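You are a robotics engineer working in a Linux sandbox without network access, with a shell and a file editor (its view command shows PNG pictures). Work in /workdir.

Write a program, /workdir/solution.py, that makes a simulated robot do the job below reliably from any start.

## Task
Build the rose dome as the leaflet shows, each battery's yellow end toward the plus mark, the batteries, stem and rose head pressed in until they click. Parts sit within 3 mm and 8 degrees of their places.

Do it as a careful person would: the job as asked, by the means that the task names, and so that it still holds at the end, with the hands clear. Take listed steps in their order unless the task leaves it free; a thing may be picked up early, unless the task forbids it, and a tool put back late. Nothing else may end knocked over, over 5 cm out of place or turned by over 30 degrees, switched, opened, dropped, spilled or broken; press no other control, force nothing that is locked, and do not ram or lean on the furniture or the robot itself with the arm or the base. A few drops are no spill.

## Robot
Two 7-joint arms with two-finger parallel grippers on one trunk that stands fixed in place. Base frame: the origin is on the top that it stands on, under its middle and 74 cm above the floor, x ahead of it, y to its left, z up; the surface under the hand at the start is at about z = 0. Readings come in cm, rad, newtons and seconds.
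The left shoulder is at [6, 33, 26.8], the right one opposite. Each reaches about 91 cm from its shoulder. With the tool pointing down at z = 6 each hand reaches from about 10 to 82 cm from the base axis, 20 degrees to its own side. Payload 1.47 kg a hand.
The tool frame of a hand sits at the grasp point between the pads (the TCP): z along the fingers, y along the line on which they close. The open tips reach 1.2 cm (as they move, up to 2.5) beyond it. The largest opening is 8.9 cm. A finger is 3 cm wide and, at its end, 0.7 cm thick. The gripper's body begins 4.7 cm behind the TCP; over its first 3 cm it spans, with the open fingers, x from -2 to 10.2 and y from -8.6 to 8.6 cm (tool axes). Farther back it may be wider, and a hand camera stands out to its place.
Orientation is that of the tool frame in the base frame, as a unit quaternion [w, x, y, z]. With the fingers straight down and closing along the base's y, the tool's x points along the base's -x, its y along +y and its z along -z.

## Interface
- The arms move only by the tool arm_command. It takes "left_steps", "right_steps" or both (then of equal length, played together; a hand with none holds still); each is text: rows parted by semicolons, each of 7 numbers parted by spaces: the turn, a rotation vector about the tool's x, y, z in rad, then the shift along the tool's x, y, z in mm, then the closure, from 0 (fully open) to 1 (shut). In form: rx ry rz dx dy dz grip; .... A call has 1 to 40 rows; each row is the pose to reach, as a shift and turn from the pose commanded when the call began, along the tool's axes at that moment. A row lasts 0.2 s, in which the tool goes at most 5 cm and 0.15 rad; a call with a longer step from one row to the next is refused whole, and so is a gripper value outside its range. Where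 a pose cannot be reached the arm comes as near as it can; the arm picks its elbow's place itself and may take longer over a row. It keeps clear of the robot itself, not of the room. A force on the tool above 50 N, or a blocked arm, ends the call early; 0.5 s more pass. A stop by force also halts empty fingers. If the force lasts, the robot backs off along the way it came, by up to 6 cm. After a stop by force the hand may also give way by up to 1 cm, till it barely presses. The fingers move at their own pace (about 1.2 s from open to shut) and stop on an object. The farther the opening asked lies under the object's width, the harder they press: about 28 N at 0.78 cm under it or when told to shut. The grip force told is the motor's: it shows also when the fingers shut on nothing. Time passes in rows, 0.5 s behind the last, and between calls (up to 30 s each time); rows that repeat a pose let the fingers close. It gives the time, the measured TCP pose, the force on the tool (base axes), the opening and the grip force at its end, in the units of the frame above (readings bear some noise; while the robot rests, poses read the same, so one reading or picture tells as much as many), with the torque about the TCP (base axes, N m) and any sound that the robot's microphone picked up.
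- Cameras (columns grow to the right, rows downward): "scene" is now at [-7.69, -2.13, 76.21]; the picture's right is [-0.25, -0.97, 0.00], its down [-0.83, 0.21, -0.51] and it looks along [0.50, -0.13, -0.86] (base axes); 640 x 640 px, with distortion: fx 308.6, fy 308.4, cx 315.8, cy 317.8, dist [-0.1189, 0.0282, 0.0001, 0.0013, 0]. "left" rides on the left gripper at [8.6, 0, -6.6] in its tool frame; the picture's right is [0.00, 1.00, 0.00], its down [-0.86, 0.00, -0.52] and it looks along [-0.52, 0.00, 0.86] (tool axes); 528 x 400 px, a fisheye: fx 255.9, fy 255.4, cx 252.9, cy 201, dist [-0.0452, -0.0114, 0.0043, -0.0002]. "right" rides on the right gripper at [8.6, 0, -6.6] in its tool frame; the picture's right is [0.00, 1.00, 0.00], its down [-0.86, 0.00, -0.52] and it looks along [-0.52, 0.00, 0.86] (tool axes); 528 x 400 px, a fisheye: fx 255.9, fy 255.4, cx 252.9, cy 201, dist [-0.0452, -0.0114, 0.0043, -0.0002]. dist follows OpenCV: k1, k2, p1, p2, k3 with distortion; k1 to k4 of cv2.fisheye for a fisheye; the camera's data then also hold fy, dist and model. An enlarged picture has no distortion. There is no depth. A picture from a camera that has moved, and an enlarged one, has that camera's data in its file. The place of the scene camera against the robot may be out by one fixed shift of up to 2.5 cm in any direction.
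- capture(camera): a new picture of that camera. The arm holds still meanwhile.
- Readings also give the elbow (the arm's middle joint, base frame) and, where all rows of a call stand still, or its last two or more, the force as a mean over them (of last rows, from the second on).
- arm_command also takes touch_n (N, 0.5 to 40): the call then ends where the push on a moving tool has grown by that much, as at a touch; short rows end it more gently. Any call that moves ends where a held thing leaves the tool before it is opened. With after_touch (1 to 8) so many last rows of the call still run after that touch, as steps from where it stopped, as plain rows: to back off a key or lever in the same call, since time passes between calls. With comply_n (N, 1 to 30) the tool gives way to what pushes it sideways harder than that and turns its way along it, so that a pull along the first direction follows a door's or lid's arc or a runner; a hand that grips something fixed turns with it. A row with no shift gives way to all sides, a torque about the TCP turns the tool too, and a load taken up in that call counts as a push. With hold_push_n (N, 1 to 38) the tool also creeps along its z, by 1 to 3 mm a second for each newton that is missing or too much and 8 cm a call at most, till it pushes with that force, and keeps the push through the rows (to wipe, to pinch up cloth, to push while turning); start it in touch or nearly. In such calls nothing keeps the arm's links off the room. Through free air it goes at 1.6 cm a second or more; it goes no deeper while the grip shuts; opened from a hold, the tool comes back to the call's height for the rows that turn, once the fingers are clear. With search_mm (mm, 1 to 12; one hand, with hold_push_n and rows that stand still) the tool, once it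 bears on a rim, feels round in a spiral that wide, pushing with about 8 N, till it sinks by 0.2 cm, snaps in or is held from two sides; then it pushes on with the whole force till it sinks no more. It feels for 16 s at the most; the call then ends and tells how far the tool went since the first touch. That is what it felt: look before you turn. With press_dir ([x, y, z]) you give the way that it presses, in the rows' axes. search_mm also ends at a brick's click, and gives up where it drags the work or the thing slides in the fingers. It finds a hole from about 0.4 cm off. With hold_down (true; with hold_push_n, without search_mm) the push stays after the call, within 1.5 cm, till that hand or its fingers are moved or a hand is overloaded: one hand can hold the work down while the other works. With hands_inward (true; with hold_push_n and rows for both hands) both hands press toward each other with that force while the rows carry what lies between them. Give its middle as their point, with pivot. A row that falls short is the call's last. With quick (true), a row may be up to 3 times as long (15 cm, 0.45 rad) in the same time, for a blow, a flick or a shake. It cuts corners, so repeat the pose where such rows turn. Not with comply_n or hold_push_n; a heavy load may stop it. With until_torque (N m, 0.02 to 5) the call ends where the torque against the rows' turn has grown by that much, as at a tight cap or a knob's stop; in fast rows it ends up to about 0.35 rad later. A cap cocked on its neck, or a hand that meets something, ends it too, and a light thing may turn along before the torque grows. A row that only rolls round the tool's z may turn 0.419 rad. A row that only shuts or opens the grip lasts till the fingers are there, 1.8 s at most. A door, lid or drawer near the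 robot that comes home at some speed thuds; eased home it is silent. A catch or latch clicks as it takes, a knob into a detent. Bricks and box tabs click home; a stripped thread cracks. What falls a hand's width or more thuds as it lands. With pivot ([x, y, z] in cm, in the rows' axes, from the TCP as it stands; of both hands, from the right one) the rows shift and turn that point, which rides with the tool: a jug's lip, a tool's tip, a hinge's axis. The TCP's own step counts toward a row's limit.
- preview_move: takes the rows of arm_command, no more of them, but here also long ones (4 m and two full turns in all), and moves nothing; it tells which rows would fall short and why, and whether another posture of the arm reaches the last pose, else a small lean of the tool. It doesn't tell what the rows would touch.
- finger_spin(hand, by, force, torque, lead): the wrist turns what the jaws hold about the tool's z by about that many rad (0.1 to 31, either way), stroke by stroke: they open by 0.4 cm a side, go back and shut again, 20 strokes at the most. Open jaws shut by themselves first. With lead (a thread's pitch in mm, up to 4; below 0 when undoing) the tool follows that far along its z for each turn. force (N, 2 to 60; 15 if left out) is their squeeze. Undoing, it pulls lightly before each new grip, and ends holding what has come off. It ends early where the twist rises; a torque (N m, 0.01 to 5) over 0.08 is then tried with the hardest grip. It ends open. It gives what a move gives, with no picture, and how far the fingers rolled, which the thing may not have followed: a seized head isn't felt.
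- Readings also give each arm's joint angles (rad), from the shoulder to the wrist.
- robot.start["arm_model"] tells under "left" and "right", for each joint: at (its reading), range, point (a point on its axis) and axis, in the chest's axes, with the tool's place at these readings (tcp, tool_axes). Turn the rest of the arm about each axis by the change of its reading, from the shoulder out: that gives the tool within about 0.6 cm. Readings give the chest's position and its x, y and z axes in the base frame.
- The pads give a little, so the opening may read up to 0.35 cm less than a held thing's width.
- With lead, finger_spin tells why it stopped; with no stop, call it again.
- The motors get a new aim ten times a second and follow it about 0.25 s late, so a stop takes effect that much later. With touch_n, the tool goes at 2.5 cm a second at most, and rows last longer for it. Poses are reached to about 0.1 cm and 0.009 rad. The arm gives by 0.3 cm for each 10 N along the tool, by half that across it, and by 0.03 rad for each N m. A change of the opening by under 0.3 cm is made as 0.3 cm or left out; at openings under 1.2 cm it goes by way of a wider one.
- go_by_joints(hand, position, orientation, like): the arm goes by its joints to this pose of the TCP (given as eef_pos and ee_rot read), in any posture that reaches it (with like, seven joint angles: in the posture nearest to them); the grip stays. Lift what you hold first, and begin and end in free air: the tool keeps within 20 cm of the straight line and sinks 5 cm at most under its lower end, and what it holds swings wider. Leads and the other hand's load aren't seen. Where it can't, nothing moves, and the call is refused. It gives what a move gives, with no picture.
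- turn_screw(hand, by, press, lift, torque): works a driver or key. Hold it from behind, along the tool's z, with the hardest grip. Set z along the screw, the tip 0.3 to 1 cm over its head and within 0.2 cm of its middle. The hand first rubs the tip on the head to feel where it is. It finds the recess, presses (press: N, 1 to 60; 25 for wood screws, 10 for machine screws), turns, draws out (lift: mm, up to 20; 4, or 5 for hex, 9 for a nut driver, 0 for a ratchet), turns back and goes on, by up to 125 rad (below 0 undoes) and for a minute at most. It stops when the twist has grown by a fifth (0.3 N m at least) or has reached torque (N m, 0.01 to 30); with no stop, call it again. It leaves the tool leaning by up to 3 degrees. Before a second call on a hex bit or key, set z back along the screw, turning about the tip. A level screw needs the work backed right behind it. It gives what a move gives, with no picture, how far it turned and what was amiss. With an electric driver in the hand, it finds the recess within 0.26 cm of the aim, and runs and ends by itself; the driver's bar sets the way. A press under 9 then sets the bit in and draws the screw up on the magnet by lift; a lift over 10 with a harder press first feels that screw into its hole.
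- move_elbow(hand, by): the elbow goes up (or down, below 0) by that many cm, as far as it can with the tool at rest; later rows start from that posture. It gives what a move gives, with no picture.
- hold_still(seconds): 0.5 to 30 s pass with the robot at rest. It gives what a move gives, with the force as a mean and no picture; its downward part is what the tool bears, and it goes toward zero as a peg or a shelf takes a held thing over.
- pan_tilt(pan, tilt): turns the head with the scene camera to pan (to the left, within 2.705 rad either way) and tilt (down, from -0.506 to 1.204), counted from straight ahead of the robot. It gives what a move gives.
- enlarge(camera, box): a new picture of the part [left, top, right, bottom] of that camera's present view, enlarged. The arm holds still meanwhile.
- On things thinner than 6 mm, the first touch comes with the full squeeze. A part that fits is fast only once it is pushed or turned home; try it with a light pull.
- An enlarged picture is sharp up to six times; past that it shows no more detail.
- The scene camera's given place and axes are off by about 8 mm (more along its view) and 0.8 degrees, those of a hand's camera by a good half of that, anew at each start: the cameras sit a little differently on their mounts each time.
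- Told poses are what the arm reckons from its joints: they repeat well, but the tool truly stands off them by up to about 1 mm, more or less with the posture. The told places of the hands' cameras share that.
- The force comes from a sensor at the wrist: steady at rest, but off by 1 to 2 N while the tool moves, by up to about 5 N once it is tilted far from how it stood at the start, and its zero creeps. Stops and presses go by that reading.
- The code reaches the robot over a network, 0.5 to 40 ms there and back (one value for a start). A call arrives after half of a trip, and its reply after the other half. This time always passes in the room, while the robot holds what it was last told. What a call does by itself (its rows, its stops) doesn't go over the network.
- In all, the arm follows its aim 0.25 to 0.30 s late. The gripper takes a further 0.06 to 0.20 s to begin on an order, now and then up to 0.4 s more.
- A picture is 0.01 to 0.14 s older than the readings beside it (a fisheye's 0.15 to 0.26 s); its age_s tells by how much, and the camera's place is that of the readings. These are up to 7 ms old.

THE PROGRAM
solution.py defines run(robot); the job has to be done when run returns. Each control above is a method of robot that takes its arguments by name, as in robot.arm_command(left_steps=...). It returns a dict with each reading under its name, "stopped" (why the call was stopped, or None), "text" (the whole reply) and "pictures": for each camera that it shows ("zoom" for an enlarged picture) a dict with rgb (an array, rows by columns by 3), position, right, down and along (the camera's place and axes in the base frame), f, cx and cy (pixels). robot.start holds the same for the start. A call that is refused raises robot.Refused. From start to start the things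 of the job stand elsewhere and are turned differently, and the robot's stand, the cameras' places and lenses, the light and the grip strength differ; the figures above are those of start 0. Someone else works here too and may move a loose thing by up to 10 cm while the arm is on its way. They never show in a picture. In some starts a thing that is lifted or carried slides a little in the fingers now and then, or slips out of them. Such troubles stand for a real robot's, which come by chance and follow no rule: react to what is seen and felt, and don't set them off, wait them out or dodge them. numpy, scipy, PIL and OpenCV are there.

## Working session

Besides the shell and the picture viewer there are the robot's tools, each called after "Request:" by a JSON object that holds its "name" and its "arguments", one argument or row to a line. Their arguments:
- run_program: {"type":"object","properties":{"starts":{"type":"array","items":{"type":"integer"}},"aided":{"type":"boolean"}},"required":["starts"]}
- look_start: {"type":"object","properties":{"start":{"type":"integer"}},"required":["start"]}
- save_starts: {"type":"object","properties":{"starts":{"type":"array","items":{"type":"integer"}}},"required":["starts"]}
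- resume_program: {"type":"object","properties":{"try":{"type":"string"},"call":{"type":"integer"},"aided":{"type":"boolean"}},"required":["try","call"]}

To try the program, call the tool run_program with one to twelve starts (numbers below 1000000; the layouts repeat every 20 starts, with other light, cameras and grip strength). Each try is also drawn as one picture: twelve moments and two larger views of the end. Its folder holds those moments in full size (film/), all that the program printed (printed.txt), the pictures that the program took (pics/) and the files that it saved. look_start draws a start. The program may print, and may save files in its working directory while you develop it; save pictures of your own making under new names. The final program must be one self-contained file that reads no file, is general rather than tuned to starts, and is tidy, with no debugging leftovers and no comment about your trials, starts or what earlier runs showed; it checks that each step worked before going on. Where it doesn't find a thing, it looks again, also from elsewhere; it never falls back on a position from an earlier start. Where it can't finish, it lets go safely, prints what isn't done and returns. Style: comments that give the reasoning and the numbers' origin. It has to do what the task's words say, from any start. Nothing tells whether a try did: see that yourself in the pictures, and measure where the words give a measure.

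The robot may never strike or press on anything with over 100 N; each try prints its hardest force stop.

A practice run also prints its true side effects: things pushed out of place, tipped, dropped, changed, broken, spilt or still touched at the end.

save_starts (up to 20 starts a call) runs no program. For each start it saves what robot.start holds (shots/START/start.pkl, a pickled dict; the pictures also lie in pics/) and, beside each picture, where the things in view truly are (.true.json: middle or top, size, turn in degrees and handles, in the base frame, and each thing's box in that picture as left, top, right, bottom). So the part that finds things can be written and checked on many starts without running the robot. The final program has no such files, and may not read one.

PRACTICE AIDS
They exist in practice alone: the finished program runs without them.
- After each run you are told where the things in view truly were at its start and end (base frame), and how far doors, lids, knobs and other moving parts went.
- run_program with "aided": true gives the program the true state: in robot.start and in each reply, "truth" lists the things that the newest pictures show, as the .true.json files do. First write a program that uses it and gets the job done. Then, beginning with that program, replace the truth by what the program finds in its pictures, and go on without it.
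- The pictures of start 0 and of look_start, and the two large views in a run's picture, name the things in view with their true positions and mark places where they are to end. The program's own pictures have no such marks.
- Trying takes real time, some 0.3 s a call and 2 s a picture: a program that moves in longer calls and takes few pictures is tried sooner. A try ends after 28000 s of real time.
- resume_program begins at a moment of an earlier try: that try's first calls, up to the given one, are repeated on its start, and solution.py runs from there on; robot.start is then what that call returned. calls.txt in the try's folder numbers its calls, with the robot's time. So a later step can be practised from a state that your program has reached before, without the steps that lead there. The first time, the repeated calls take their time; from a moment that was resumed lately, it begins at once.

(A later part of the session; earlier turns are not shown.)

```bash
cd /workdir && cat dev/h_job.py | sed -n 420,520p; cat dev/g_cell.py
```

```text
        part = hand.part
        spare = self.ways_aside(part, 5)
        ways = [[pose * hand.held.inverse() for pose in way] for way in ends + spare]
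        costs = [20 * way[-1].tilt + 6 * (way in spare) for way in ends + spare]
        chosen = hand.go(ways, costs, touched=self.boards)
        self.unloaded = hand.force   #D
        # With no way to anywhere, it is at least lowered onto what is under it.
        self.sink(hand, hand.aim.shifted(-part.lowest(hand.aim * hand.held) * UP) if chosen is None else ways[chosen][-1])
        self.record(part, hand.pose * hand.held)
        hand.part = None
        self.release(hand, part, part.wide)
        part.lies(None)
        hand.glide(approach(hand.aim)[0], step=1.5)
        self.overhead(hand, part.place)

    def stand_up(self, part):
        """Bring a fallen part back on its foot: from upside down onto its side, and from there upright."""
        for _ in range(6):
            if part.pose.tilt < STANDING or part.hold is part.sideways:
                return
            if part.hold is part.overturned:
                self.turn_over(part)
            else:
                self.tip_over(part)
            self.find(part)
        raise Trouble("it does not come to stand on its foot")

    def turn_over(self, part):
        """Take it by its foot, lean the hand over as far as it goes, and set it down; its weight does the rest."""
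        hand = self.take(part, self.ways_aside)
        if hand is None:
            raise Trouble("no hand has room to turn it over")
        leans = (-1.2, -1.1, -1.0, -0.85) if hand.held.axis[0] > 0 else (0.75, 0.65, 0.55, 0.4)
        self.set_down(hand, [way for lean in leans for way in self.ways_aside(part, 2, pointing_down(0, lean) @ hand.held.R)])
        log("turned over", np.degrees(part.pose.tilt), part.pose.p)   #D

    def tip_over(self, part):
        """Stroke the top of a part that lies on its side toward its foot, with the fingers shut."""
        way, points = -heading(bearing(part.pose.axis)), part.extent(part.pose)
        top, floor = points[points[:, 2] > points[:, 2].max() - 0.2].mean(0), self.floor(part.place)
        # The tips pass over it once it stands; 1.5 cm take it well past its balance.
        height = floor + max(part.extent(Pose())[:, 2].max() + 0.15, 0.75 * (top[2] - floor))
        strokes = grips(bearing(way) + ROUND[::4], LEANS[:5], height, height + 0.3, 0)
        ways = [[tool.shifted(at_height(top, 0) + by) for by in (6 * UP - 3.5 * way, -3.5 * way, 1.5 * way)] for tool, _ in strokes]
        self.record(part, None)
        for hand in self.hands[::1 if top[1] > 0 else -1]:
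            self.park(hand.other)
            hand.set_gap(0)
            chosen = hand.go(ways, [cost for _, cost in strokes], need=0.3)
            if chosen is not None:
                hand.follow(ways[chosen][1:], step=0.3, touch_n=3)
                log("tipped", chosen, height, hand.pose.p - ways[chosen][-1].p)   #D
                return hand.glide(hand.aim.shifted(6 * UP))
        raise Trouble("no hand has room to tip it upright")

    def let_go(self):
        """After trouble: put back what a hand holds, open the fingers and go up."""
        for hand in self.hands:
            if hand.part:
                hand.follow([hand.aim.shifted(UP)])
                self.set_down(hand, [[self.origin.shifted(6 * UP), self.origin]])
            elif hand.pose.p[2] < 28:
                hand.set_gap(min(hand.gap + 1.2, FULL_GAP))
                hand.follow(approach(hand.aim)[1::-1], step=1.5)
                self.overhead(hand, hand.pose.p)

    def stand_back(self):
        """Leave both hands empty and out at the sides."""
        for step in (self.let_go, self.let_go, *(partial(self.park, hand) for hand in self.hands)):
            try:
                step()
            except (Trouble, self.robot.Refused) as trouble:
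                print(f"While standing back: {trouble}.")


def run(robot):
    job = Job(robot)
    try:
        if not experiment(job):   #D
            job.build()   #D
        job.build()   #F
    except (Trouble, robot.Refused) as trouble:
        print(f"Stopped: {trouble}.")
        log("GAVE UP", trouble)   #D
    job.stand_back()
    undone = [part.name for part in job.parts if part.seat is None]
    print(f"Not built in: {', '.join(undone)}." if undone else "The rose dome is built.")
    log("END", job.last["clock"])   #D
# ---------------------------------------------------------------- looking round

SEEN = 0.3   # the share of an outline that has to be found for a thing to count as there
# From 55 cm up, seven pictures cover the top within the arms' reach: (hand, x, y).
SURVEY = [(0, 52, 36), (0, 26, 44), (0, 22, 8), (1, 46, -2), (1, 44, -36), (1, 24, -48), (1, 16, -14)]
# Views of the base that tell a camera's shift from its turn: (bearing, lean, distance, to the side).
CALIBRATION = [(-2, 0, 24, 0), (-1, -0.37, 22, 9), (0, 0, 30, -11), (0, 0.24, 20, 0), (1, -0.28, 26, -9), (2, 0, 22, 9)]
# Pairs of moves of the tool that give two views some 8 cm apart, with their costs; rolling needs the least room.
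SIGHTS = [(Pose(a * Y), Pose(b * Y), cost)
          for a, b, cost in ((-4.5, 4.5, 0), (4.5, -4.5, 0), (7, 0, 1.5), (-7, 0, 1.5), (-2.5, 2.5, 3))]
SIGHTS.append((Pose(R=rot(-0.4 * UP)), Pose(R=rot(0.4 * UP)), 4))


class Cell(Table):
    """The two arms at the table, and how they look at it."""

    def __init__(self, robot):
        super().__init__()
        self.robot, self.last, self.clicks = robot, robot.start, 0
        self.calibrated = False
        self.hands = [Hand(self, "left"), Hand(self, "right")]

    def note(self, reply):
        """Take in the robot's reply; it may tell of a click, or that a part has slipped out."""
        self.last = reply
        self.clicks += "snap" in str(reply.get("heard"))
        if reply.get("heard"): log("HEARD", reply["heard"])   #D
        for hand in self.hands:
            if hand.part and ("left the tool" in str(reply["stopped"]) or not hand.grips(hand.part)):
                log("SLIP", hand.part.name, hand.pose(hand.held.p), hand.gap, hand.reading("finger_force"), reply["stopped"])   #D
                part, hand.part, hand.aim = hand.part, None, hand.pose
                part.last_place = hand.pose((hand.held * Pose(part.middle)).p)
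                raise Lost(part, "has slipped out of the fingers")

    def park(self, hand):
        """Out to its own side and high up, where it is in nobody's way."""
        place = np.array([-4, 74 * np.sign(hand.chain.shoulder[1]), 38])
        if length(hand.pose.p - place) > 5 and hand.go([[Pose(place, pointing_down(side))] for side in ROUND]) is None:
            raise Trouble(f"the {hand.name} arm finds no way to the side")

    def overhead(self, hand, point, height=42.0):
        """Bring the camera over point, and the hand higher than any loose thing. False if it can't."""
        self.park(hand.other)
        R = pointing_down(0, -0.3)   # so the point lies clear of the fingers in the picture
        point = at_height(point, 0)
        tool = hand.vantage(Pose(point + height * UP - R @ hand.camera.p, R), point + beads(6, 2, 0, 12)[:, :3])
        side = heading(bearing(R[:, 0]))
        spins = [upright(point, turn) * Pose(-point) for turn in ROUND]
        for lower in (0, 4, 9, 15):
            for shifts in ([0], [7, -7], [14, -14]):
                ways = [[spin * tool.shifted(by * side - lower * UP)] for by in shifts for spin in spins]
                if hand.go(ways, need=1.5) is not None:
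                    return True
        return False

    def survey_view(self, which, x, y):
        hand, point = self.hands[which], np.array([x, y, 0.0])
        views = [hand.shot(point, 31)] if self.overhead(hand, point, 55) else []
        if views and hand.mount.p.any(): show("find", views, [])   #D
        return views

    def survey(self):
        """Find all things, and find out how the hands' cameras truly sit."""
        for hand in self.hands:
            hand.follow([Pose(at_height(hand.aim.p, max(hand.aim.p[2], 38)), hand.aim.R)], step=4)
        views = [(self.hands[spot[0]], view) for spot in SURVEY for view in self.survey_view(*spot)]
        for thing in self.things:
            self.spot(thing, [view for _, view in views])
        for thing in (self.leaflet, self.dome, self.base):
            if thing.pose is None:
                self.find(thing)
        self.blind = False
        for hand in self.hands[::-1]:
            self.calibrate(hand)
        self.calibrated = True
        for hand, view in views:
            view.camera = view.told * hand.mount
        for thing in self.things:
            if thing.pose and thing is not self.base:
                near = thing.place
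                self.spot(thing, [view for _, view in views if view.shows(near)], near, 4, 0.8)
        log_things(self)   #D

    def views_round(self, near):
        """Views from over a place, then from all the survey's places, then from beside each of those."""
        spots = [(int(near[1] < 0), *near[:2])] + sorted(SURVEY, key=lambda spot: length(spot[1:] - near[:2]))
        return (self.survey_view(which, x + dx, y + dy) for dx, dy in ((0, 0), (7, -7)) for which, x, y in spots)

    def find(self, thing):
        """Look for a thing where it last was, and from there on everywhere."""
        log("FIND", thing.name)   #D
        self.record(thing, None)
        self.blind |= thing in (self.dome, self.base)
        if thing.rests and self.calibrated:
            self.pick_out(thing)
        else:
            any(self.spot(thing, views) for views in self.views_round(thing.last_place))
        if thing.pose is None:
            raise Trouble(f"the {thing.name} is nowhere to be seen")
        self.blind = not all(tall.pose for tall in (self.leaflet, self.dome, self.base))

    def leads(self, part, views):
        """Where in the views a fallen part may lie, the likeliest place first. It rolls by up to about 35 cm."""
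        near = part.last_place
        leads = [(length((place - near)[:2]), place) for view in views for place in self.strays(part, view)]
        leads += [(10.0, near)] * self.plausible(part, near)   # on the moss, green does not show
        if self.spot(part, views):
            leads.append((min(length((part.place - near)[:2]), 5.0), part.place))
        part.pose, part.last_place = None, near
        return [place for far, place in sorted(leads, key=lambda lead: lead[0]) if far < 35]

    def pick_out(self, part):
        """Look for a part that may have fallen, at up to eight places from close by, and record how it lies."""
        looked, pose, best = [], None, SEEN + 0.05
        for views in self.views_round(part.last_place):
            for place in self.leads(part, views):
                # Another green thing may score up to 0.4; more than that is the part itself.
                if best < 0.45 and len(looked) < 8 and all(length((place - other)[:2]) > 2.5 for other in looked):
                    looked.append(place)
                    found, score = self.size_up(part, place)
                    part.misses += [place] * ((score < SEEN) + (score < 0.2))
                    if score > best:
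                        pose, best = found, score
            if pose or len(looked) == 8:
                break
        self.record(part, pose)
        if pose:
            part.lies(self.base.place if self.on_base(part) else None)

    def size_up(self, part, place):
        """The pose in which the part best explains what is seen at a place from four sides, and its score."""
        place = at_height(place, self.floor(place))
        points, views = place + beads(5, 1, 0, 8)[:, :3], []
        for hand in self.hands[::1 if place[1] > 0 else -1]:
            hand.set_gap(7)
            for side in bearing(place - hand.chain.shoulder) + np.array([1, -1, 0, 2, -2, np.pi]):
                if len(views) < 4:
                    views += self.sight(hand, Pose(place + 9 * UP, pointing_down(side)), points) or []
            if views:
                pose, score = part.gauge_resting(views, place)   #D
                show("rest_" + part.name, views, [(pose, part.outline)])   #D
                log("size up", part.name, pose.p, "tilt %.0f score %.2f" % (np.degrees(pose.tilt), score))   #D
                return pose, score   #D
                return part.gauge_resting(views, place)   #F
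        return None, 0.0

    def glance(self, hand, thing):
        """Look down on a thing and its neighbours before the hand goes among them."""
        place = thing.place
        if not self.overhead(hand, place):
            raise Trouble(f"the {hand.name} hand finds no way over the {thing.name}")
        view = hand.shot(at_height(place, 0), 22)
        # Small things are easily mixed up as long as the cameras are not calibrated.
        missing = self.refresh(view, self.things[1:] if self.calibrated else [self.base, self.dome])
        show(f"glance_{thing.name}", view, [(t.pose, t.outline) for t in self.things if t.pose])   #D
        log("glance", thing.name, hand.name, thing.place, "missing", [t.name for t in missing])   #D
        if self.dome in missing or thing in missing:
            raise Lost(self.dome if self.dome in missing else thing)

    def own_fingers(self, hand):
        """A view of the fingertips, their edges in it, and the tool's pose that goes with the told camera."""
        hand.set_gap(1.5)
        hand.follow([self.backdrop(hand, hand.aim(2 * UP), 2.0)])
        view, outline = hand.shot(hand.pose(2 * UP), 3.0), tips_outline(hand.gap)
        view.tool = None   # so that the fingers don't count as hiding themselves
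        tool = view.told * hand.camera.inverse()
        guesses = [tool.shifted(by * view.camera.axis) for by in np.linspace(-1.8, 1.8, 13)]
        seen, _ = fit([view], outline, search(view, outline, guesses, 1.8, view.camera.axis)[0], [0.5] * 3 + [0.02] * 3)
        *edges, weights = find_edges(view, seen, outline, 0.06)
        show("tips", view, [(seen, outline)])   #D
        return view, (*edges, weights * (weights.mean() > 0.85)), tool

    def calibrate(self, hand):
        """The camera's true mount, from six views of the base; done again if the base was moved meanwhile."""
        for _ in range(3):
            try:
                self.glance(hand, self.base)
            except Lost as lost:
                self.find(lost.thing)
            middle = self.base.pose(3 * UP)
            outward = bearing(middle - hand.chain.shoulder)
            views, poses = [], []
            self.park(hand.other)
            for side, lean, away, aside in CALIBRATION:
                changes = [(turn, back) for turn in (0, 0.3, -0.3, 0.6, -0.6) for back in (0, 6)]
                ways = []
                for turn, back in changes:
                    R = pointing_down(outward + side + turn, lean)
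                    ways.append([Pose(middle + R @ (aside * Y - hand.camera((away + back) * UP)), R)])
                # Things are known to about 2 cm so far.
                if hand.go(ways, [3 * abs(turn) + 0.3 * back for turn, back in changes], need=3.0) is not None:
                    view = hand.shot(middle, 6.5)
                    pose, score = locate([view], base_outline, [self.base.pose], 2.5, [1, 1, 1, 0.05, 0.05, 0.1])
                    if score > 0.5:
                        views.append(view)
                        poses.append(pose)
            self.overhead(hand, middle)
            if len(views) >= 4:
                found = [find_edges(view, pose, base_outline, 0.06) for view, pose in zip(views, poses)]
                hand.camera.p = np.mean([view.tool.inverse()(view.told.p) for view in views], 0)
                tips, edges, tool = self.own_fingers(hand)
                mount, base = calibrate(views + [tips], found + [edges], poses[0], tool)
                m0, _ = calibrate(views + [tips], found + [(*edges[:3], 0 * edges[3])], poses[0], tool)   #D
                log("tips", hand.name, edges[3].mean().round(2), "free", [round(float(beside(tips, tool, edges, tips.told * m0)[i].mean()), 3) for i in (np.r_[0:8, 16:24], np.r_[8:16], np.r_[24:32])], m0.p)   #D
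                misses = [length(view.pixels(pose(DECK * UP)) - view.pixels(base(DECK * UP), view.told * mount))
                          / view.scale(base.p) for view, pose in zip(views, poses)]
                log("mount", hand.name, mount.p, rotvec(mount.R), base.p, np.degrees(base.yaw).round(1), np.array(misses))   #D
                if max(misses) < 0.25:
                    hand.mount = mount
                    return self.record(self.base, base)
        raise Trouble(f"the {hand.name} camera does not get a steady view of the base")

    def sight(self, hand, near, points, then=(), touched=None):
        """Two pictures of points, from either side of the pose near; None if there is no room.

        They are taken in a posture from which the hand can go on through the poses then, so
        that the arm's own errors are the same in looking and in working.
        """
        self.park(hand.other)
        # Leaning more than this, the camera would look level, into the clutter of the room.
        near = near * Pose(R=rot(max(0, np.arcsin(-near.R[2, 0]) - 0.45) * Y))
        for back in (0, 3, 8, 15):
            start = near.shifted(back * unit(UP - near.axis))
            pairs = [(start * a, start * b) for a, b, _ in SIGHTS]
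            pairs = [(hand.vantage(a, points), hand.vantage(b, points)) for a, b in pairs] + pairs
            ways = [[a, a.toward(b, 0.5), b, *(b.toward(pose, 0.5) for pose in then[:1]), *then] for a, b in pairs]
            chosen = hand.go(ways, [cost + plain for plain in (0, 3) for _, _, cost in SIGHTS], touched=touched)
            if chosen is not None:
                views = [hand.shot(points, 1.3)]
                hand.glide(ways[chosen][2])
                return views + [hand.shot(points, 1.3)]
        return None

    def backdrop(self, hand, point, radius):
        """A pose near by in which the camera sees this part of the hand's load against the bare table."""
        tool = hand.aim
        shifts = np.arange(0, 15.1, 2.5)[:, None] * heading(ROUND)[:, None]
        places = (tool.p + shifts).reshape(-1, 3)
        q, ok = hand.chain.solve(places, np.tile(tool.R, (len(places), 1, 1)), np.tile(hand.q, (len(places), 1)))
        ok &= (hand.room(q, hand.gap) > 1.5) & (np.abs(q - hand.q).max(1) < 0.8)
        eye = tool(hand.camera.p)
        farther = np.linspace(1.2, eye[2] / max(eye[2] - point[2], 2), 12)[:, None]
        cone = np.hstack([eye + farther * (point - eye), farther * radius])
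        bare = room_left(cone + np.pad(places - tool.p, ((0, 0), (0, 1)))[:, None], self.obstacles()[2:])
        merit = np.minimum(bare, 0).reshape(len(ROUND), -1) - 0.1 * length(shifts)
        # A place counts only if those on the way to it are free as well.
        merit[:, 1:][~np.minimum.accumulate(ok.reshape(merit.shape)[:, 1:], 1)] = -np.inf
        return Pose(places[merit.argmax()], tool.R)
```

```bash
cd /workdir && cat dev/e_things.py
```

```text
# ---------------------------------------------------------------- the things on the table

ABOVE = 100 * UP
FIXED = 0.002   # as a spread: this turn is not to be fitted


def by_hue(rows):
    """The same rows, deaf to brightness: shadows and black things then count for nothing."""
    cues = rows[:, 9:]
    tinted = np.ptp(cues, axis=1, keepdims=True) > 0
    return np.hstack([rows[:, :9], np.where(tinted, 1.5 * (cues - cues.mean(1, keepdims=True)), cues)])


def widened(rows, by):
    """The same rows, scanned with a longer step from inside to outside."""
    return rows * ([1] * 6 + [by] * 3 + [1] * 3)


def beads(radius, z, size, count, turn=0.0):
    """So many spheres of this size on a level circle."""
    middles = radius * heading(turn + np.arange(count) * TURN / count) + z * UP
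    return np.column_stack([middles, np.full(count, size)])


def pole(heights, size):
    return np.array([(0, 0, z, size) for z in heights], float)


class Thing:
    """Something that is found from above and that the arms keep clear of."""

    middle = np.zeros(3)   # the point by which it is found, in its own frame
    raised = 0.0           # how high its foot is expected
    rests = ()             # the ways in which it may lie after a fall: (tilt, bearing of the tilt's axis) in degrees
    askew = False          # it lies so that the scan does not know it

    def __init__(self, name, outline, solid, turns, core, sure, plan=None, pitch=0.25):
        self.name, self.outline = name, outline
        self.solid = np.vstack(solid)   # spheres that fill it
        self.top = (self.solid[:, 2] + self.solid[:, 3]).max()
        self.turns = turns              # how often it looks the same in a full turn; 0: round
        self.core = core                # radius of the patch of table that it has to itself
        self.sure = sure                # scan score from which it counts as seen
        self.plan = outline(ABOVE) if plan is None else plan   # what the scan looks for
        self.pitch = pitch              # the scan's cell
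        self.pose = None                # unknown till it is seen, and while it is held
        self.seat = None                # its pose in the base's frame, once it is built in
        self.last_place = 30 * X        # where to begin looking for it
        self.misses = []                # places where a close look did not find it

    @property
    def place(self):
        return self.pose(self.middle)

    def yaws(self):
        """Steps that move its outer edge by under three scan cells."""
        if not self.turns:
            return np.zeros(1)
        span = TURN / self.turns
        return np.linspace(0, span, int(span * length(self.plan[:, :2]).max() / (2.6 * self.pitch)) + 2)[:-1]

    def from_scan(self, pose, view):
        """Its pose, given where the scan found its plan; of like turns the one it had before."""
        if self.pose is None or self.turns == 1:
            return pose
        turn = wrap(pose.yaw - self.pose.yaw, TURN / self.turns) if self.turns else 0.0
        return upright(pose.p, self.pose.yaw + turn)

    def gauge(self, views, guess):
        """Its exact pose from close views, with the share of its outline that was seen there."""
        turns = np.linspace(-0.35, 0.35, 9) if self.turns else [0.0]
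        return locate(views, self.outline, [guess * Pose(R=rot(turn * UP)) for turn in turns], 1.6,
                      [0.3, 0.3, 0.5, FIXED, FIXED, 0.1 if self.turns else FIXED])

    def spheres(self, pose):
        return placed(pose.p[None], pose.R[None], self.solid)[0]

    def lowest(self, pose):
        """The height of its underside."""
        return pose.p[2] if pose.tilt < 0.1 else (self.spheres(pose)[:, 2:] @ [1, -1]).min()

    def extent(self, pose):
        """Points all over what is measured of it, by which a picture is framed."""
        return pose(all_round(self.outline))

    def obstacles(self):
        return [balls(self.spheres(self.pose))]


class Board(Thing):
    """A wooden plate; parts may lie on it."""

    def __init__(self, name, half, pegs, turns, sure, pitch):
        super().__init__(name, slab_outline(*half), pegs, turns, 0, sure, pitch=pitch)
        self.half = np.array(half)

    def from_scan(self, pose, view):
        """Fingers pass close by its edges and pegs, so the scan's coarse steps are not good enough."""
        pose = super().from_scan(pose, view)
        exact, score = fit([view], self.outline, pose, [0.4, 0.4, FIXED, FIXED, FIXED, 0.04], 0.8)
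        return exact if score > 0.3 else pose

    def obstacles(self):
        return super().obstacles() + [block(self.pose, self.half)]


class Base(Thing):
    def __init__(self):
        cradles = [(x, y, 2.8, 1.0) for x in (-1.9, 0, 1.9) for y in (CRADLE_Y, -CRADLE_Y)]
        super().__init__("base", base_outline, [cradles, pole([3.0, 3.9, 4.8, 5.7], 0.72)], 1, 7.0, 0.72,
                         base_outline(ABOVE)[::2], 0.33)
        # What the scan sees of it when the cover hides its marks, and when the dome is on as well.
        covered = np.vstack([rim(PLINTH_TOP, PLINTH_R, PAPER, n=48), by_hue(rim(DECK + 1.5, 5.2, GREEN))])
        knob = np.vstack([rim(PLINTH_TOP + FLANGE, 1.7, YELLOW, n=16), rim(PLINTH_TOP + KNOB_TOP, 1.0, YELLOW, n=8)])
        self.covered, self.domed = (Thing("base", None, self.solid, 0, 7.0, sure, plan, 0.33)
                                    for sure, plan in ((0.6, covered), (0.3, np.vstack([covered, knob]))))

    def from_scan(self, pose, view):
        """The parts are lined up with its marks, so the scan's steps of 10 degrees are not good enough."""
        exact, score = fit([view], base_outline, pose, [0.4, 0.4, FIXED, FIXED, FIXED, 0.15], 0.6)
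        return exact if score > 0.3 else pose

    def obstacles(self):
        return super().obstacles() + [cylinder(self.pose.p, PLINTH_R, PLINTH_TOP), cylinder(self.pose.p, 5.3, DECK)]


class Leaflet(Thing):
    def __init__(self):
        super().__init__("leaflet", leaflet_outline, [pole([0], 0)], 1, 0, 0.45,
                         widened(leaflet_outline(ABOVE), 1.5), 0.5)

    def yaws(self):
        return np.radians(np.arange(-30, 31, 2.0))   # it stands facing the robot

    def obstacles(self):
        back, face = self.pose.inverse(), unit([-LEAFLET_TOP, 0, LEAFLET_BACK])

        def distance(points):
            p = back(points)
            return np.maximum.reduce([p @ face, np.abs(p[..., 1]) - 21, p[..., 2] - LEAFLET_TOP, p[..., 0] - 19.3])
        return [distance]


# ---------------------------------------------------------------- the parts and their grips

ROUND = np.arange(16) * TURN / 16
LEANS = (0.0, 0.22, -0.22, 0.42, -0.42, 0.6, -0.6)
STANDING = 0.6   # up to this tilt a part stands on its foot


def grips(sides, leans, low, contact, width, across=0.0, ahead=0.0):
    """Grips from above, as (tool pose in the part's frame, cost), the camera toward each of sides.

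    The fingers' lowest corner is at height low, and at height contact the pads' middle is on
    the part's axis, but for across (along the tool's y) and ahead (the axis toward the camera).
    """
    made = []
    for lean in leans:
        slope, rise = np.tan(abs(lean)) + 1e-9, contact - low
        covered = min(rise / slope, 2 * FINGER_HALF / np.cos(lean) - rise * slope)
        way = 1 if lean >= 0 else -1
        for side in sides:
            R = pointing_down(side, lean)
            corner = low * UP + (way * (covered - rise * slope) / 2 - ahead) * heading(side)
            made.append((Pose(corner + R @ [-way * FINGER_HALF, across, -tip_reach(width)], R),
                         3 * abs(lean) + 8 * lean ** 2))
    return made


def along_leaves(count, leans, low, contact, width, across):
    """One pad on a leaf's tip, the other against the two leaves opposite."""
    leaves = np.arange(count) * TURN / count
    return [grip for way in (1, -1)
            for grip in grips(leaves + way * np.pi / 2, leans, low, contact, width, way * across)]


def from_below(ups, depth, width):
    """Grips that reach so far up from a part's foot and lean toward one of the sides that may then be turned up."""
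    over = Pose(R=rot(np.pi * X))
    # Over the table the hand can lean by 0.65 rad toward its camera, and by 1.1 rad away from it.
    return [(over * grip, 25 * (2.2 - abs(lean) - (1.1 if lean > 0 else 0.65)))
            for lean in (1.1, 0.8, 0.65, 0.55, 0.4, -0.85, -1.0, -1.1, -1.4)
            for grip, _ in grips(np.pi * (lean < 0) - np.array(ups), [lean], -depth, -depth / 2, width)]


def from_beside(sides, leans, height, past, width):
    """Grips of a part that lies on one of its sides: they lean so far from its axis, toward the side that is up.

    The fingertips' corner that is farther from the part's foot is at this height of it, so far past its axis.
    """
    made = []
    for lean in leans:
        for side in sides:
            R = pointing_down(side + np.pi * (lean < 0), lean)
            corner = height * UP - past * heading(side)
            made.append((Pose(corner + R @ [np.sign(lean) * FINGER_HALF, 0, -tip_reach(width)], R), 6 * abs(abs(lean) - 1.3)))
    return made


class Part(Thing):
    """A thing that is built in: how it is gripped and where it goes."""

    click = False    # it has to be pressed home
    heavy = False    # it has to hang straight
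    clear = False    # the camera sees through it
    green = False    # it is hard to tell from the green build behind it
    squeeze = 0.0    # the opening that is asked for to hold it
    pushes = 3, 6, 4, 9  # the forces with which it is helped onto its guide and along it
    slack = 0.4      # it is down when it bears within so much of its height
    play = 0.6       # seen farther from the axis, it is not on its guide
    tint = GREEN     # how it stands out from the table
    overturned = None   # the hold by which it is turned over when it lies upside down
    sideways = None     # the hold by which it is built in straight from lying on its side

    def fitting(self, grips, widths, wide, height, lead, **traits):
        self.usual = grips, widths, wide
        self.hold_by(self.usual)
        self.loose = wide          # the opening with which the fingers leave it in the build
        self.height = height       # of its foot in the finished dome
        self.lead = lead           # how far above that it meets what guides it
        self.held_outline = self.outline
        self.fast = False          # whether it has clicked
        vars(self).update(traits)
        return self

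    def hold_by(self, hold):
        """A hold is a list of grips, the least and greatest opening while they hold, and the opening with which they come."""
        self.hold = self.grips, self.widths, self.wide = hold
        self.tries = np.zeros(len(self.grips))   # how often each grip has come to nothing

    def lies(self, post):
        """Choose the hold for the way it has come to lie; post: where the base is, if it lies on that."""
        self.hold_by(self.pose.tilt > 1.9 and self.overturned or self.pose.tilt > STANDING and self.sideways or self.usual)

    @property
    def askew(self):
        return self.pose.tilt > 0.25

    def gauge_resting(self, views, place):
        """Its pose near place, whichever way up it lies; it may also lean on something by some 25 degrees."""
        def attempt(tilt, bearing):
            rest = Pose(R=rot(np.radians(tilt) * heading(np.radians(bearing))))
            rest = rest.shifted(-at_height(rest(self.solid[:, :3].mean(0)), self.lowest(rest)))
            yaws = np.arange(0, TURN if tilt % 180 else TURN / (self.turns or 50), 0.13)
            guess = max((upright(place, yaw) * rest for yaw in yaws),
                        key=lambda guess: sum(search(view, self.outline, [guess], 4.5)[1] for view in views[::2]))
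            pose, _ = locate(views, self.outline, [guess], 4.5, [0.3, 0.3, 0.5, 0.15, 0.15, 0.15])
            pose, score = fit(views, self.outline, pose, [0.3, 0.3, 0.3, 0.15, 0.15, 0.15])
            log("  rest", tilt, bearing, "%.2f" % score, "tilt %.0f" % np.degrees(pose.tilt))   #D
            # Upside down, much of the outline is the same; what counts is how many edges are explained.
            return (score - 0.3) * sum(len(in_picture(view, pose, self.outline)[0]) for view in views), pose, score

        found = [attempt(*rest) for rest in self.rests]
        if max(score for *_, score in found) < 0.45:
            found += [attempt(self.rests[0][0] + 25, bearing) for bearing in (90, -90, 0)]
        return max(found, key=lambda one: one[0])[1:]

    def seats(self):
        """Its poses in the finished dome, in the base's frame; the leaflet lines all up with x."""
        count = self.turns or len(ROUND)
        return [upright(self.height * UP, k * TURN / count) for k in range(count)]

    def gauge_built(self, views, due):
        """Its pose in the build. Green on green, any edge counts; clutter alone then scores under 0.3."""
        if self.clear:
            return locate(views, dome_foot_outline, [due], 0.9, [0.3, 0.3, FIXED, FIXED, FIXED, FIXED])
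        if self.green:
            pose, score = fit(views, lambda eye: self.outline(eye) * ([1] * 9 + [0] * 3), due,
                              [0.15, 0.15, 0.2, FIXED, FIXED, 0.08 if self.turns else FIXED])
            if score > 0.42:
                return pose, score
        return self.gauge(views, due)

    def gauge_held(self, view, guess):
        """Its pose in the fingers. One view tells depth poorly, so that is trusted unless it has slid."""
        spread = np.array([0.3, 0.15, 0.04, 0.02, 0.05, 0.1 if self.turns else FIXED])
        found, _ = search(view, self.held_outline, [guess], 1.3, view.tool.axis)
        fits = [fit([view], self.held_outline, start, spread, frame=view.tool.R) for start in (guess, found)]
        # Mostly it has stayed where it was; a slide has to explain clearly more edges.
        stayed, slid = (score * len(in_picture(view, pose, self.held_outline)[0]) for pose, score in fits)
        pose, score = fits[int(slid > 1.15 * stayed)]
        if length(pose.p - guess.p) > 0.25:
            spread[2], spread[4] = 0.5, 0.12
            pose, score = fit([view], self.held_outline, pose, spread, frame=view.tool.R)
        return pose, score


class Battery(Part):
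    def __init__(self):
        solid = [(x, 0, CELL_R, CELL_R) for x in np.linspace(-1.8, 1.8, 5)]
        super().__init__("battery", battery_outline, solid, 1, 1.0, 0.75, by_hue(battery_outline(ABOVE)))
        # The fingers have to fit between the cradle's lugs, 3.4 cm apart and 1.1 cm above its foot.
        # It first bears on the clips, 0.65 cm above its place.
        self.fitting(grips([0, np.pi], LEANS, 0.25, 1.1, 1.4), (1.1, 1.7), 2.7, CRADLE_Z + 0.05, 1.5,
                     click=True, slack=0.9, loose=2.2, rests=[(0, 0)])

    def rolled(self, pose, post=None):
        """The same pose with the grips on top; beside the post they lean by 0.2 rad, so that the inner finger misses it."""
        along, middle = pose.R[:, 0], pose(CELL_R * UP)
        across = unit(np.cross(UP, along))
        roll = 0 if post is None else -0.2 * np.sign(across @ (middle - post))
        return Pose(middle, axes_from(np.cross(along, across), across) @ rot(roll * X)) * Pose(-CELL_R * UP)

    def lies(self, post):
        super().lies(post)
        self.pose = self.rolled(self.pose, post)

    def seats(self):
        return [self.rolled(Pose([0, side * CRADLE_Y, self.height]), np.zeros(3)) for side in (1, -1)]


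class Rose(Part):
    """It lies on its side, x upward. The pads take its bloom from above; the tool leans to stand it up."""

    middle = BLOOM_Z * UP
    askew = False

    def __init__(self):
        solid = [pole([BLOOM_Z], BLOOM_R), pole([0.6], 0.85), pole([1.8], 1.1)]
        super().__init__("rose head", socket_outline, solid, 0, 2.0, 0.85, by_hue(rim(BLOOM_R, 2.3, RED)), 0.4)
        made = []
        for lean in np.radians([35, 45, 55, 65, 75, 85]):
            for side in (0.0, 0.2, -0.2):
                R = pointing_down(side, lean)
                # The tips reach 1.3 cm past the bloom's middle.
                made.append((Pose(self.middle + R[:, 2] * (1.3 - tip_reach(5.0)), R), 2 * abs(lean - 0.9) + 5 * abs(side)))
        self.fitting(made, (4.0, 5.9), 7.0, 11.6, 0.9, click=True, green=True, play=1.6, tint=RED, rests=[(75, 0)])
        self.sideways = self.usual

    def lying(self, foot, bloom):
        axis = unit(bloom - foot)
        return Pose(foot, axes_from(axis, np.cross(axis, UP) + 1e-6 * Y))

    def bloom(self, views, guess):
        """The middle of the red ball near guess, or None."""
        points = []
        for view in views:
            red = view.shades[..., 0] - view.shades[..., 1:].max(-1) > 0.55
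            pixels = np.argwhere(ndimage.binary_opening(red))[:, ::-1].astype(np.int32)
            pixels = pixels[length(pixels - view.pixels(guess)) < 3.6 * view.scale(guess)]
            if len(pixels) < 6 * view.scale(guess) ** 2:   # its outline holds about 15 square cm
                return None
            hull = cv2.moments(cv2.convexHull(pixels))
            points.append(view.camera.p + view.rays(np.array([hull["m10"], hull["m01"]]) / hull["m00"]))
        return crossing([view.camera.p for view in views], points, guess)

    def pointing(self, views, bloom):
        """Its pose with the socket in the greenest of all directions round the bloom."""
        k = np.arange(1500) + 0.5   # a golden-angle spiral spreads directions evenly
        rise = 1 - 2 * k / len(k)
        ways = heading(2.39996 * k) * np.sqrt(1 - rise ** 2)[:, None] + UP * rise[:, None]
        ways = ways[ways[:, 2] > -0.42]   # lower, the socket would be in the table
        score = 0
        for view in views:
            green = view.shades[..., 1] - view.shades[..., 0]
            green = cv2.GaussianBlur(np.clip(green - np.median(green), 0, 0.3), (0, 0), 0.35 * view.scale(bloom))
            score = score + sample(green, view.pixels(bloom + 3.6 * ways)[:, None])[:, 0]
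        return self.lying(bloom + BLOOM_Z * ways[score.argmax()], bloom)

    def from_scan(self, pose, view):
        return self.pointing([view], pose.p + BLOOM_R * UP)

    def gauge(self, views, guess):
        bloom = self.bloom(views, guess(self.middle))
        if bloom is None:
            return guess, 0.0
        if guess.tilt < 0.3:   # upright, it hides its socket
            return guess.shifted(bloom - guess(self.middle)), 1.0
        pose, score = fit(views, socket_outline, self.pointing(views, bloom), [0.3, 0.3, 0.3, 0.1, 0.1, 0.1], 0.4)
        return self.lying(pose.p, bloom), score

    gauge_built = gauge

    def gauge_resting(self, views, place):
        return self.gauge(views, self.lying(place + BLOOM_R * UP + BLOOM_Z * X, place + BLOOM_R * UP))

    def extent(self, pose):
        return pose(np.vstack([np.zeros(3), self.middle + BLOOM_R * np.vstack([np.eye(3), -np.eye(3)])]))

    def gauge_held(self, view, guess):
        """Squeezed, the bloom stays where it is but may turn, so the socket is looked for all round."""
        found, _ = search(view, socket_outline, [guess], 1.3, view.camera.axis)
        pose, score = fit([view], socket_outline, found, [0.3, 0.3, 0.3, 0.1, 0.1, 0.1])
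        return Pose(pose.p, between(guess.axis, guess(self.middle) - pose.p) @ guess.R), score


class Bow(Part):
    """It is soft: the fingers squash it along the line on which they close, and it springs back."""

    def __init__(self):
        loops = [beads(r, z, size, 2) for r, z, size in ((2.2, 0.8, 0.6), (3.7, 1.0, 1.0), (3.9, 1.9, 0.9))]
        tails = [beads(r, 0.4, size, 2, np.radians(-48)) for r, size in ((2.4, 0.5), (3.9, 0.8))]
        super().__init__("bow", bow_outline, [pole([0.6], 1.4), *loops, *tails], 2, 1.5, 0.62, by_hue(bow_outline(ABOVE)))
        # The pads take its ring between loops and tails; asked for 1.95 cm, they hold it with about 7 N.
        # The ring is oval then, yet just wide enough for the knob's edge to enter, at which it springs round.
        self.fitting(grips([-0.47, np.pi - 0.47], LEANS, 0.2, 0.8, 2.4), (1.6, 3.2), 4.3, PLINTH_TOP + FLANGE,
                     KNOB_TOP - FLANGE, squeeze=1.95, tint=RED, rests=[(0, 0), (180, 0), (144, 0)])
        self.overturned = from_below([np.pi / 2, -np.pi / 2], 0.45, 2.4), self.widths, 3.8

    def gauge_built(self, views, due):
        """The knob tells where it has to be; only its turn is open."""
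        def outline(eye):
            return past_post(bow_outline(eye), eye, KNOB_R, KNOB_TOP - FLANGE)
        return max((fit(views, outline, due * Pose(R=rot(turn * UP)), [0.1, 0.1, 0.2, FIXED, FIXED, 0.05])
                    for turn in np.linspace(-0.48, 0.48, 13)), key=lambda found: found[1])

    def gauge_held(self, view, guess):
        across = guess.R.T @ view.tool.R[:, 1]
        squash = np.eye(3) - (1 - view.gap / (2 * BOW_R)) * np.outer(across, across)
        self.held_outline = moved(Pose(R=squash), bow_outline)
        return super().gauge_held(view, guess)


def leaf_part(name, outline, count, height, leaf, sure, pitch, plan, on_side):
    """on_side: its tilt when it lies on its hub's foot and two leaves."""
    solid = [pole([0.6, height - 0.6], 0.65)] + [beads(r, z, size, count) for r, z, size in leaf]
    part = Part(name, outline, solid, count, 0.7, sure, plan, pitch)
    gaps = (np.arange(count) + 0.5) * TURN / count   # between its leaves
    part.rests = [(0, 0), (180, 0), (on_side, np.degrees(gaps[0]) - 90)]
    part.overturned = from_below(gaps + np.pi, 0.75, 1.3), (1.0, 1.7), 2.7
    return part


def make_parts():
    """The parts in the leaflet's order."""
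    solid = [beads(3.9, 1.3, 1.35, 16), beads(2.0, 1.4, 1.3, 6), pole([2.8], 1.25)]
    cover = Part("moss cover", cover_outline, solid, 0, 5.0, 0.65,
                 by_hue(np.vstack([rim(1.5, 5.2, GREEN), rim(4, 1.2, -YELLOW, n=12)])), 0.4)
    cover.fitting(grips(ROUND, LEANS, 2.95, 3.6, 2.3), (1.9, 2.7), 3.8, DECK, 1.75, rests=[(0, 0)])

    ring = Part("light ring", ring_outline, [beads(1.7, 0.55, 0.58, 12)], 8, 2.0, 0.73, ring_outline(ABOVE)[:56], 0.2)
    ring.fitting(grips(ROUND, LEANS, 0.2, 0.7, 4.3), (3.8, 4.9), 5.8, 5.2, 1.2, tint=3 * BRIGHT, rests=[(0, 0), (180, 0), (90, 0)])
    ring.overturned = from_below(ROUND, 1.0, 4.3), *ring.usual[1:]

    shaft = np.vstack([rim(z, STEM_R, GREEN, n=8) for z in (3, 4, 5, 6, 7, 7.5)] + [rim(2, HUB_R, GREEN, n=16)])
    stem = Part("stem", stem_outline, [pole(np.arange(0.3, 7.5, 0.59), 0.33), pole([1.8], 0.68)], 0, 0.7, 0.5, shaft, 0.2)
    # It stands in a socket of the peg board. The tips take it just over its collar, and push on that.
    stem.fitting(grips(ROUND, LEANS[:3], 2.1, 3.6, 0.6, ahead=0.7), (0.3, 0.9), 2.4, 4.8, 1.6,
                 click=True, green=True, raised=1.2, held_outline=stem_foot_outline, rests=[(94, 0), (0, 0)])
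    # Lying, it is pinched with the fingers' lower corner 0.15 cm over the table, and the other one clear of its collar.
    stem.sideways = from_beside(ROUND, (1.05, 1.2, -1.2, -1.35), 5.0, 0.3, 0.6), *stem.usual[1:]

    pair = leaf_part("leaf pair", pair_outline, 2, 1.8, [(1.5, 1.1, 0.8), (2.5, 1.3, 1.2), (3.8, 1.5, 0.8)],
                     0.7, 0.25, pair_outline(ABOVE)[:-48], 71)
    # Pinched by its leaves' edges it would roll; leaning, the fingers reach its hub with one corner.
    pair.fitting(grips([0, np.pi], [0.42, -0.42], 0.9, 1.3, 1.3) + grips([0, np.pi], [0.6, -0.6], 0.7, 1.1, 1.3),
                 (1.1, 1.7), 2.7, 6.8, 5.7, green=True)
    # On its side it is too squat to be tipped up: it would only slide. Its hub is free up to 0.8 cm from the foot.
    pair.sideways = from_beside([np.pi / 2, -np.pi / 2], (-1.15, -1.24, -1.3), 0.45, 0.5, 1.3), (1.0, 1.7), 2.3

    trio = leaf_part("leaf trio", trio_outline, 3, 1.8, [(1.4, 1.2, 0.6), (2.3, 1.2, 0.8)],
                     0.72, 0.25, trio_outline(ABOVE)[:-48], 51)
    trio.fitting(along_leaves(3, LEANS, 0.3, 1.3, 4.8, 0.78), (3.4, 5.3), 6.2, 8.6, 3.9, green=True)

    star = leaf_part("sepal star", star_outline, 5, 1.2, [(1.4, 1.0, 0.45)], 0.5, 0.2,
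                     np.vstack([star_outline(ABOVE)[:-48], widened(by_hue(rim(1.1, 1.55, GREEN, n=20)), 3.5)]), 49)
    star.fitting(along_leaves(5, LEANS, 0.2, 1.05, 3.45, 0.17), (2.7, 3.9), 4.8, 10.4, 2.1, green=True)

    # The thin gold band is scanned as two steps, each with its inner sample on the band.
    band = [rim(0.2, DOME_R - 0.1 + 0.27 * way, way * (YELLOW + DARK), n=24) for way in (1, -1)]
    dome = Part("dome", knob_outline, [beads(5.1, 1.0, 1.0, 16), pole([6.1, 9, 11.6], 6.1), pole([18, 19.7], 1.2)], 0, 5.8,
                0.36, np.vstack(band + [rim(FLANGE, 1.66, YELLOW, n=32), rim(20.5, KNOB_R, YELLOW, n=16)]))
    dome.fitting(grips(ROUND, LEANS[:5], 18.5, 19.7, 2.1), (1.7, 2.5), 4.0, PLINTH_TOP, 3.6, heavy=True, clear=True,
                 pushes=(3, 3, 3), slack=0.7, play=0.9, held_outline=band_outline)
    return [Battery(), Battery(), cover, ring, stem, pair, trio, star, Rose(), dome, Bow()]


def make_boards():
    """The peg board, with the stem's socket at (-8.5, 4), and the small battery rest."""
    pegs = [(0, 4, 1.7, 0.3), (8.5, 4, 1.7, 0.3), (-5.5, -4.5, 1.7, 0.3), (5.5, -4.5, 1.7, 0.3), (-8.5, 4, 1.9, 0.9)]
    return [Board("peg board", (12, 8, 1.0), pegs, 2, 0.55, 0.5), Board("rest", (4, 4, 0.8), [pole([0], 0)], 4, 0.58, 0.33)]
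```

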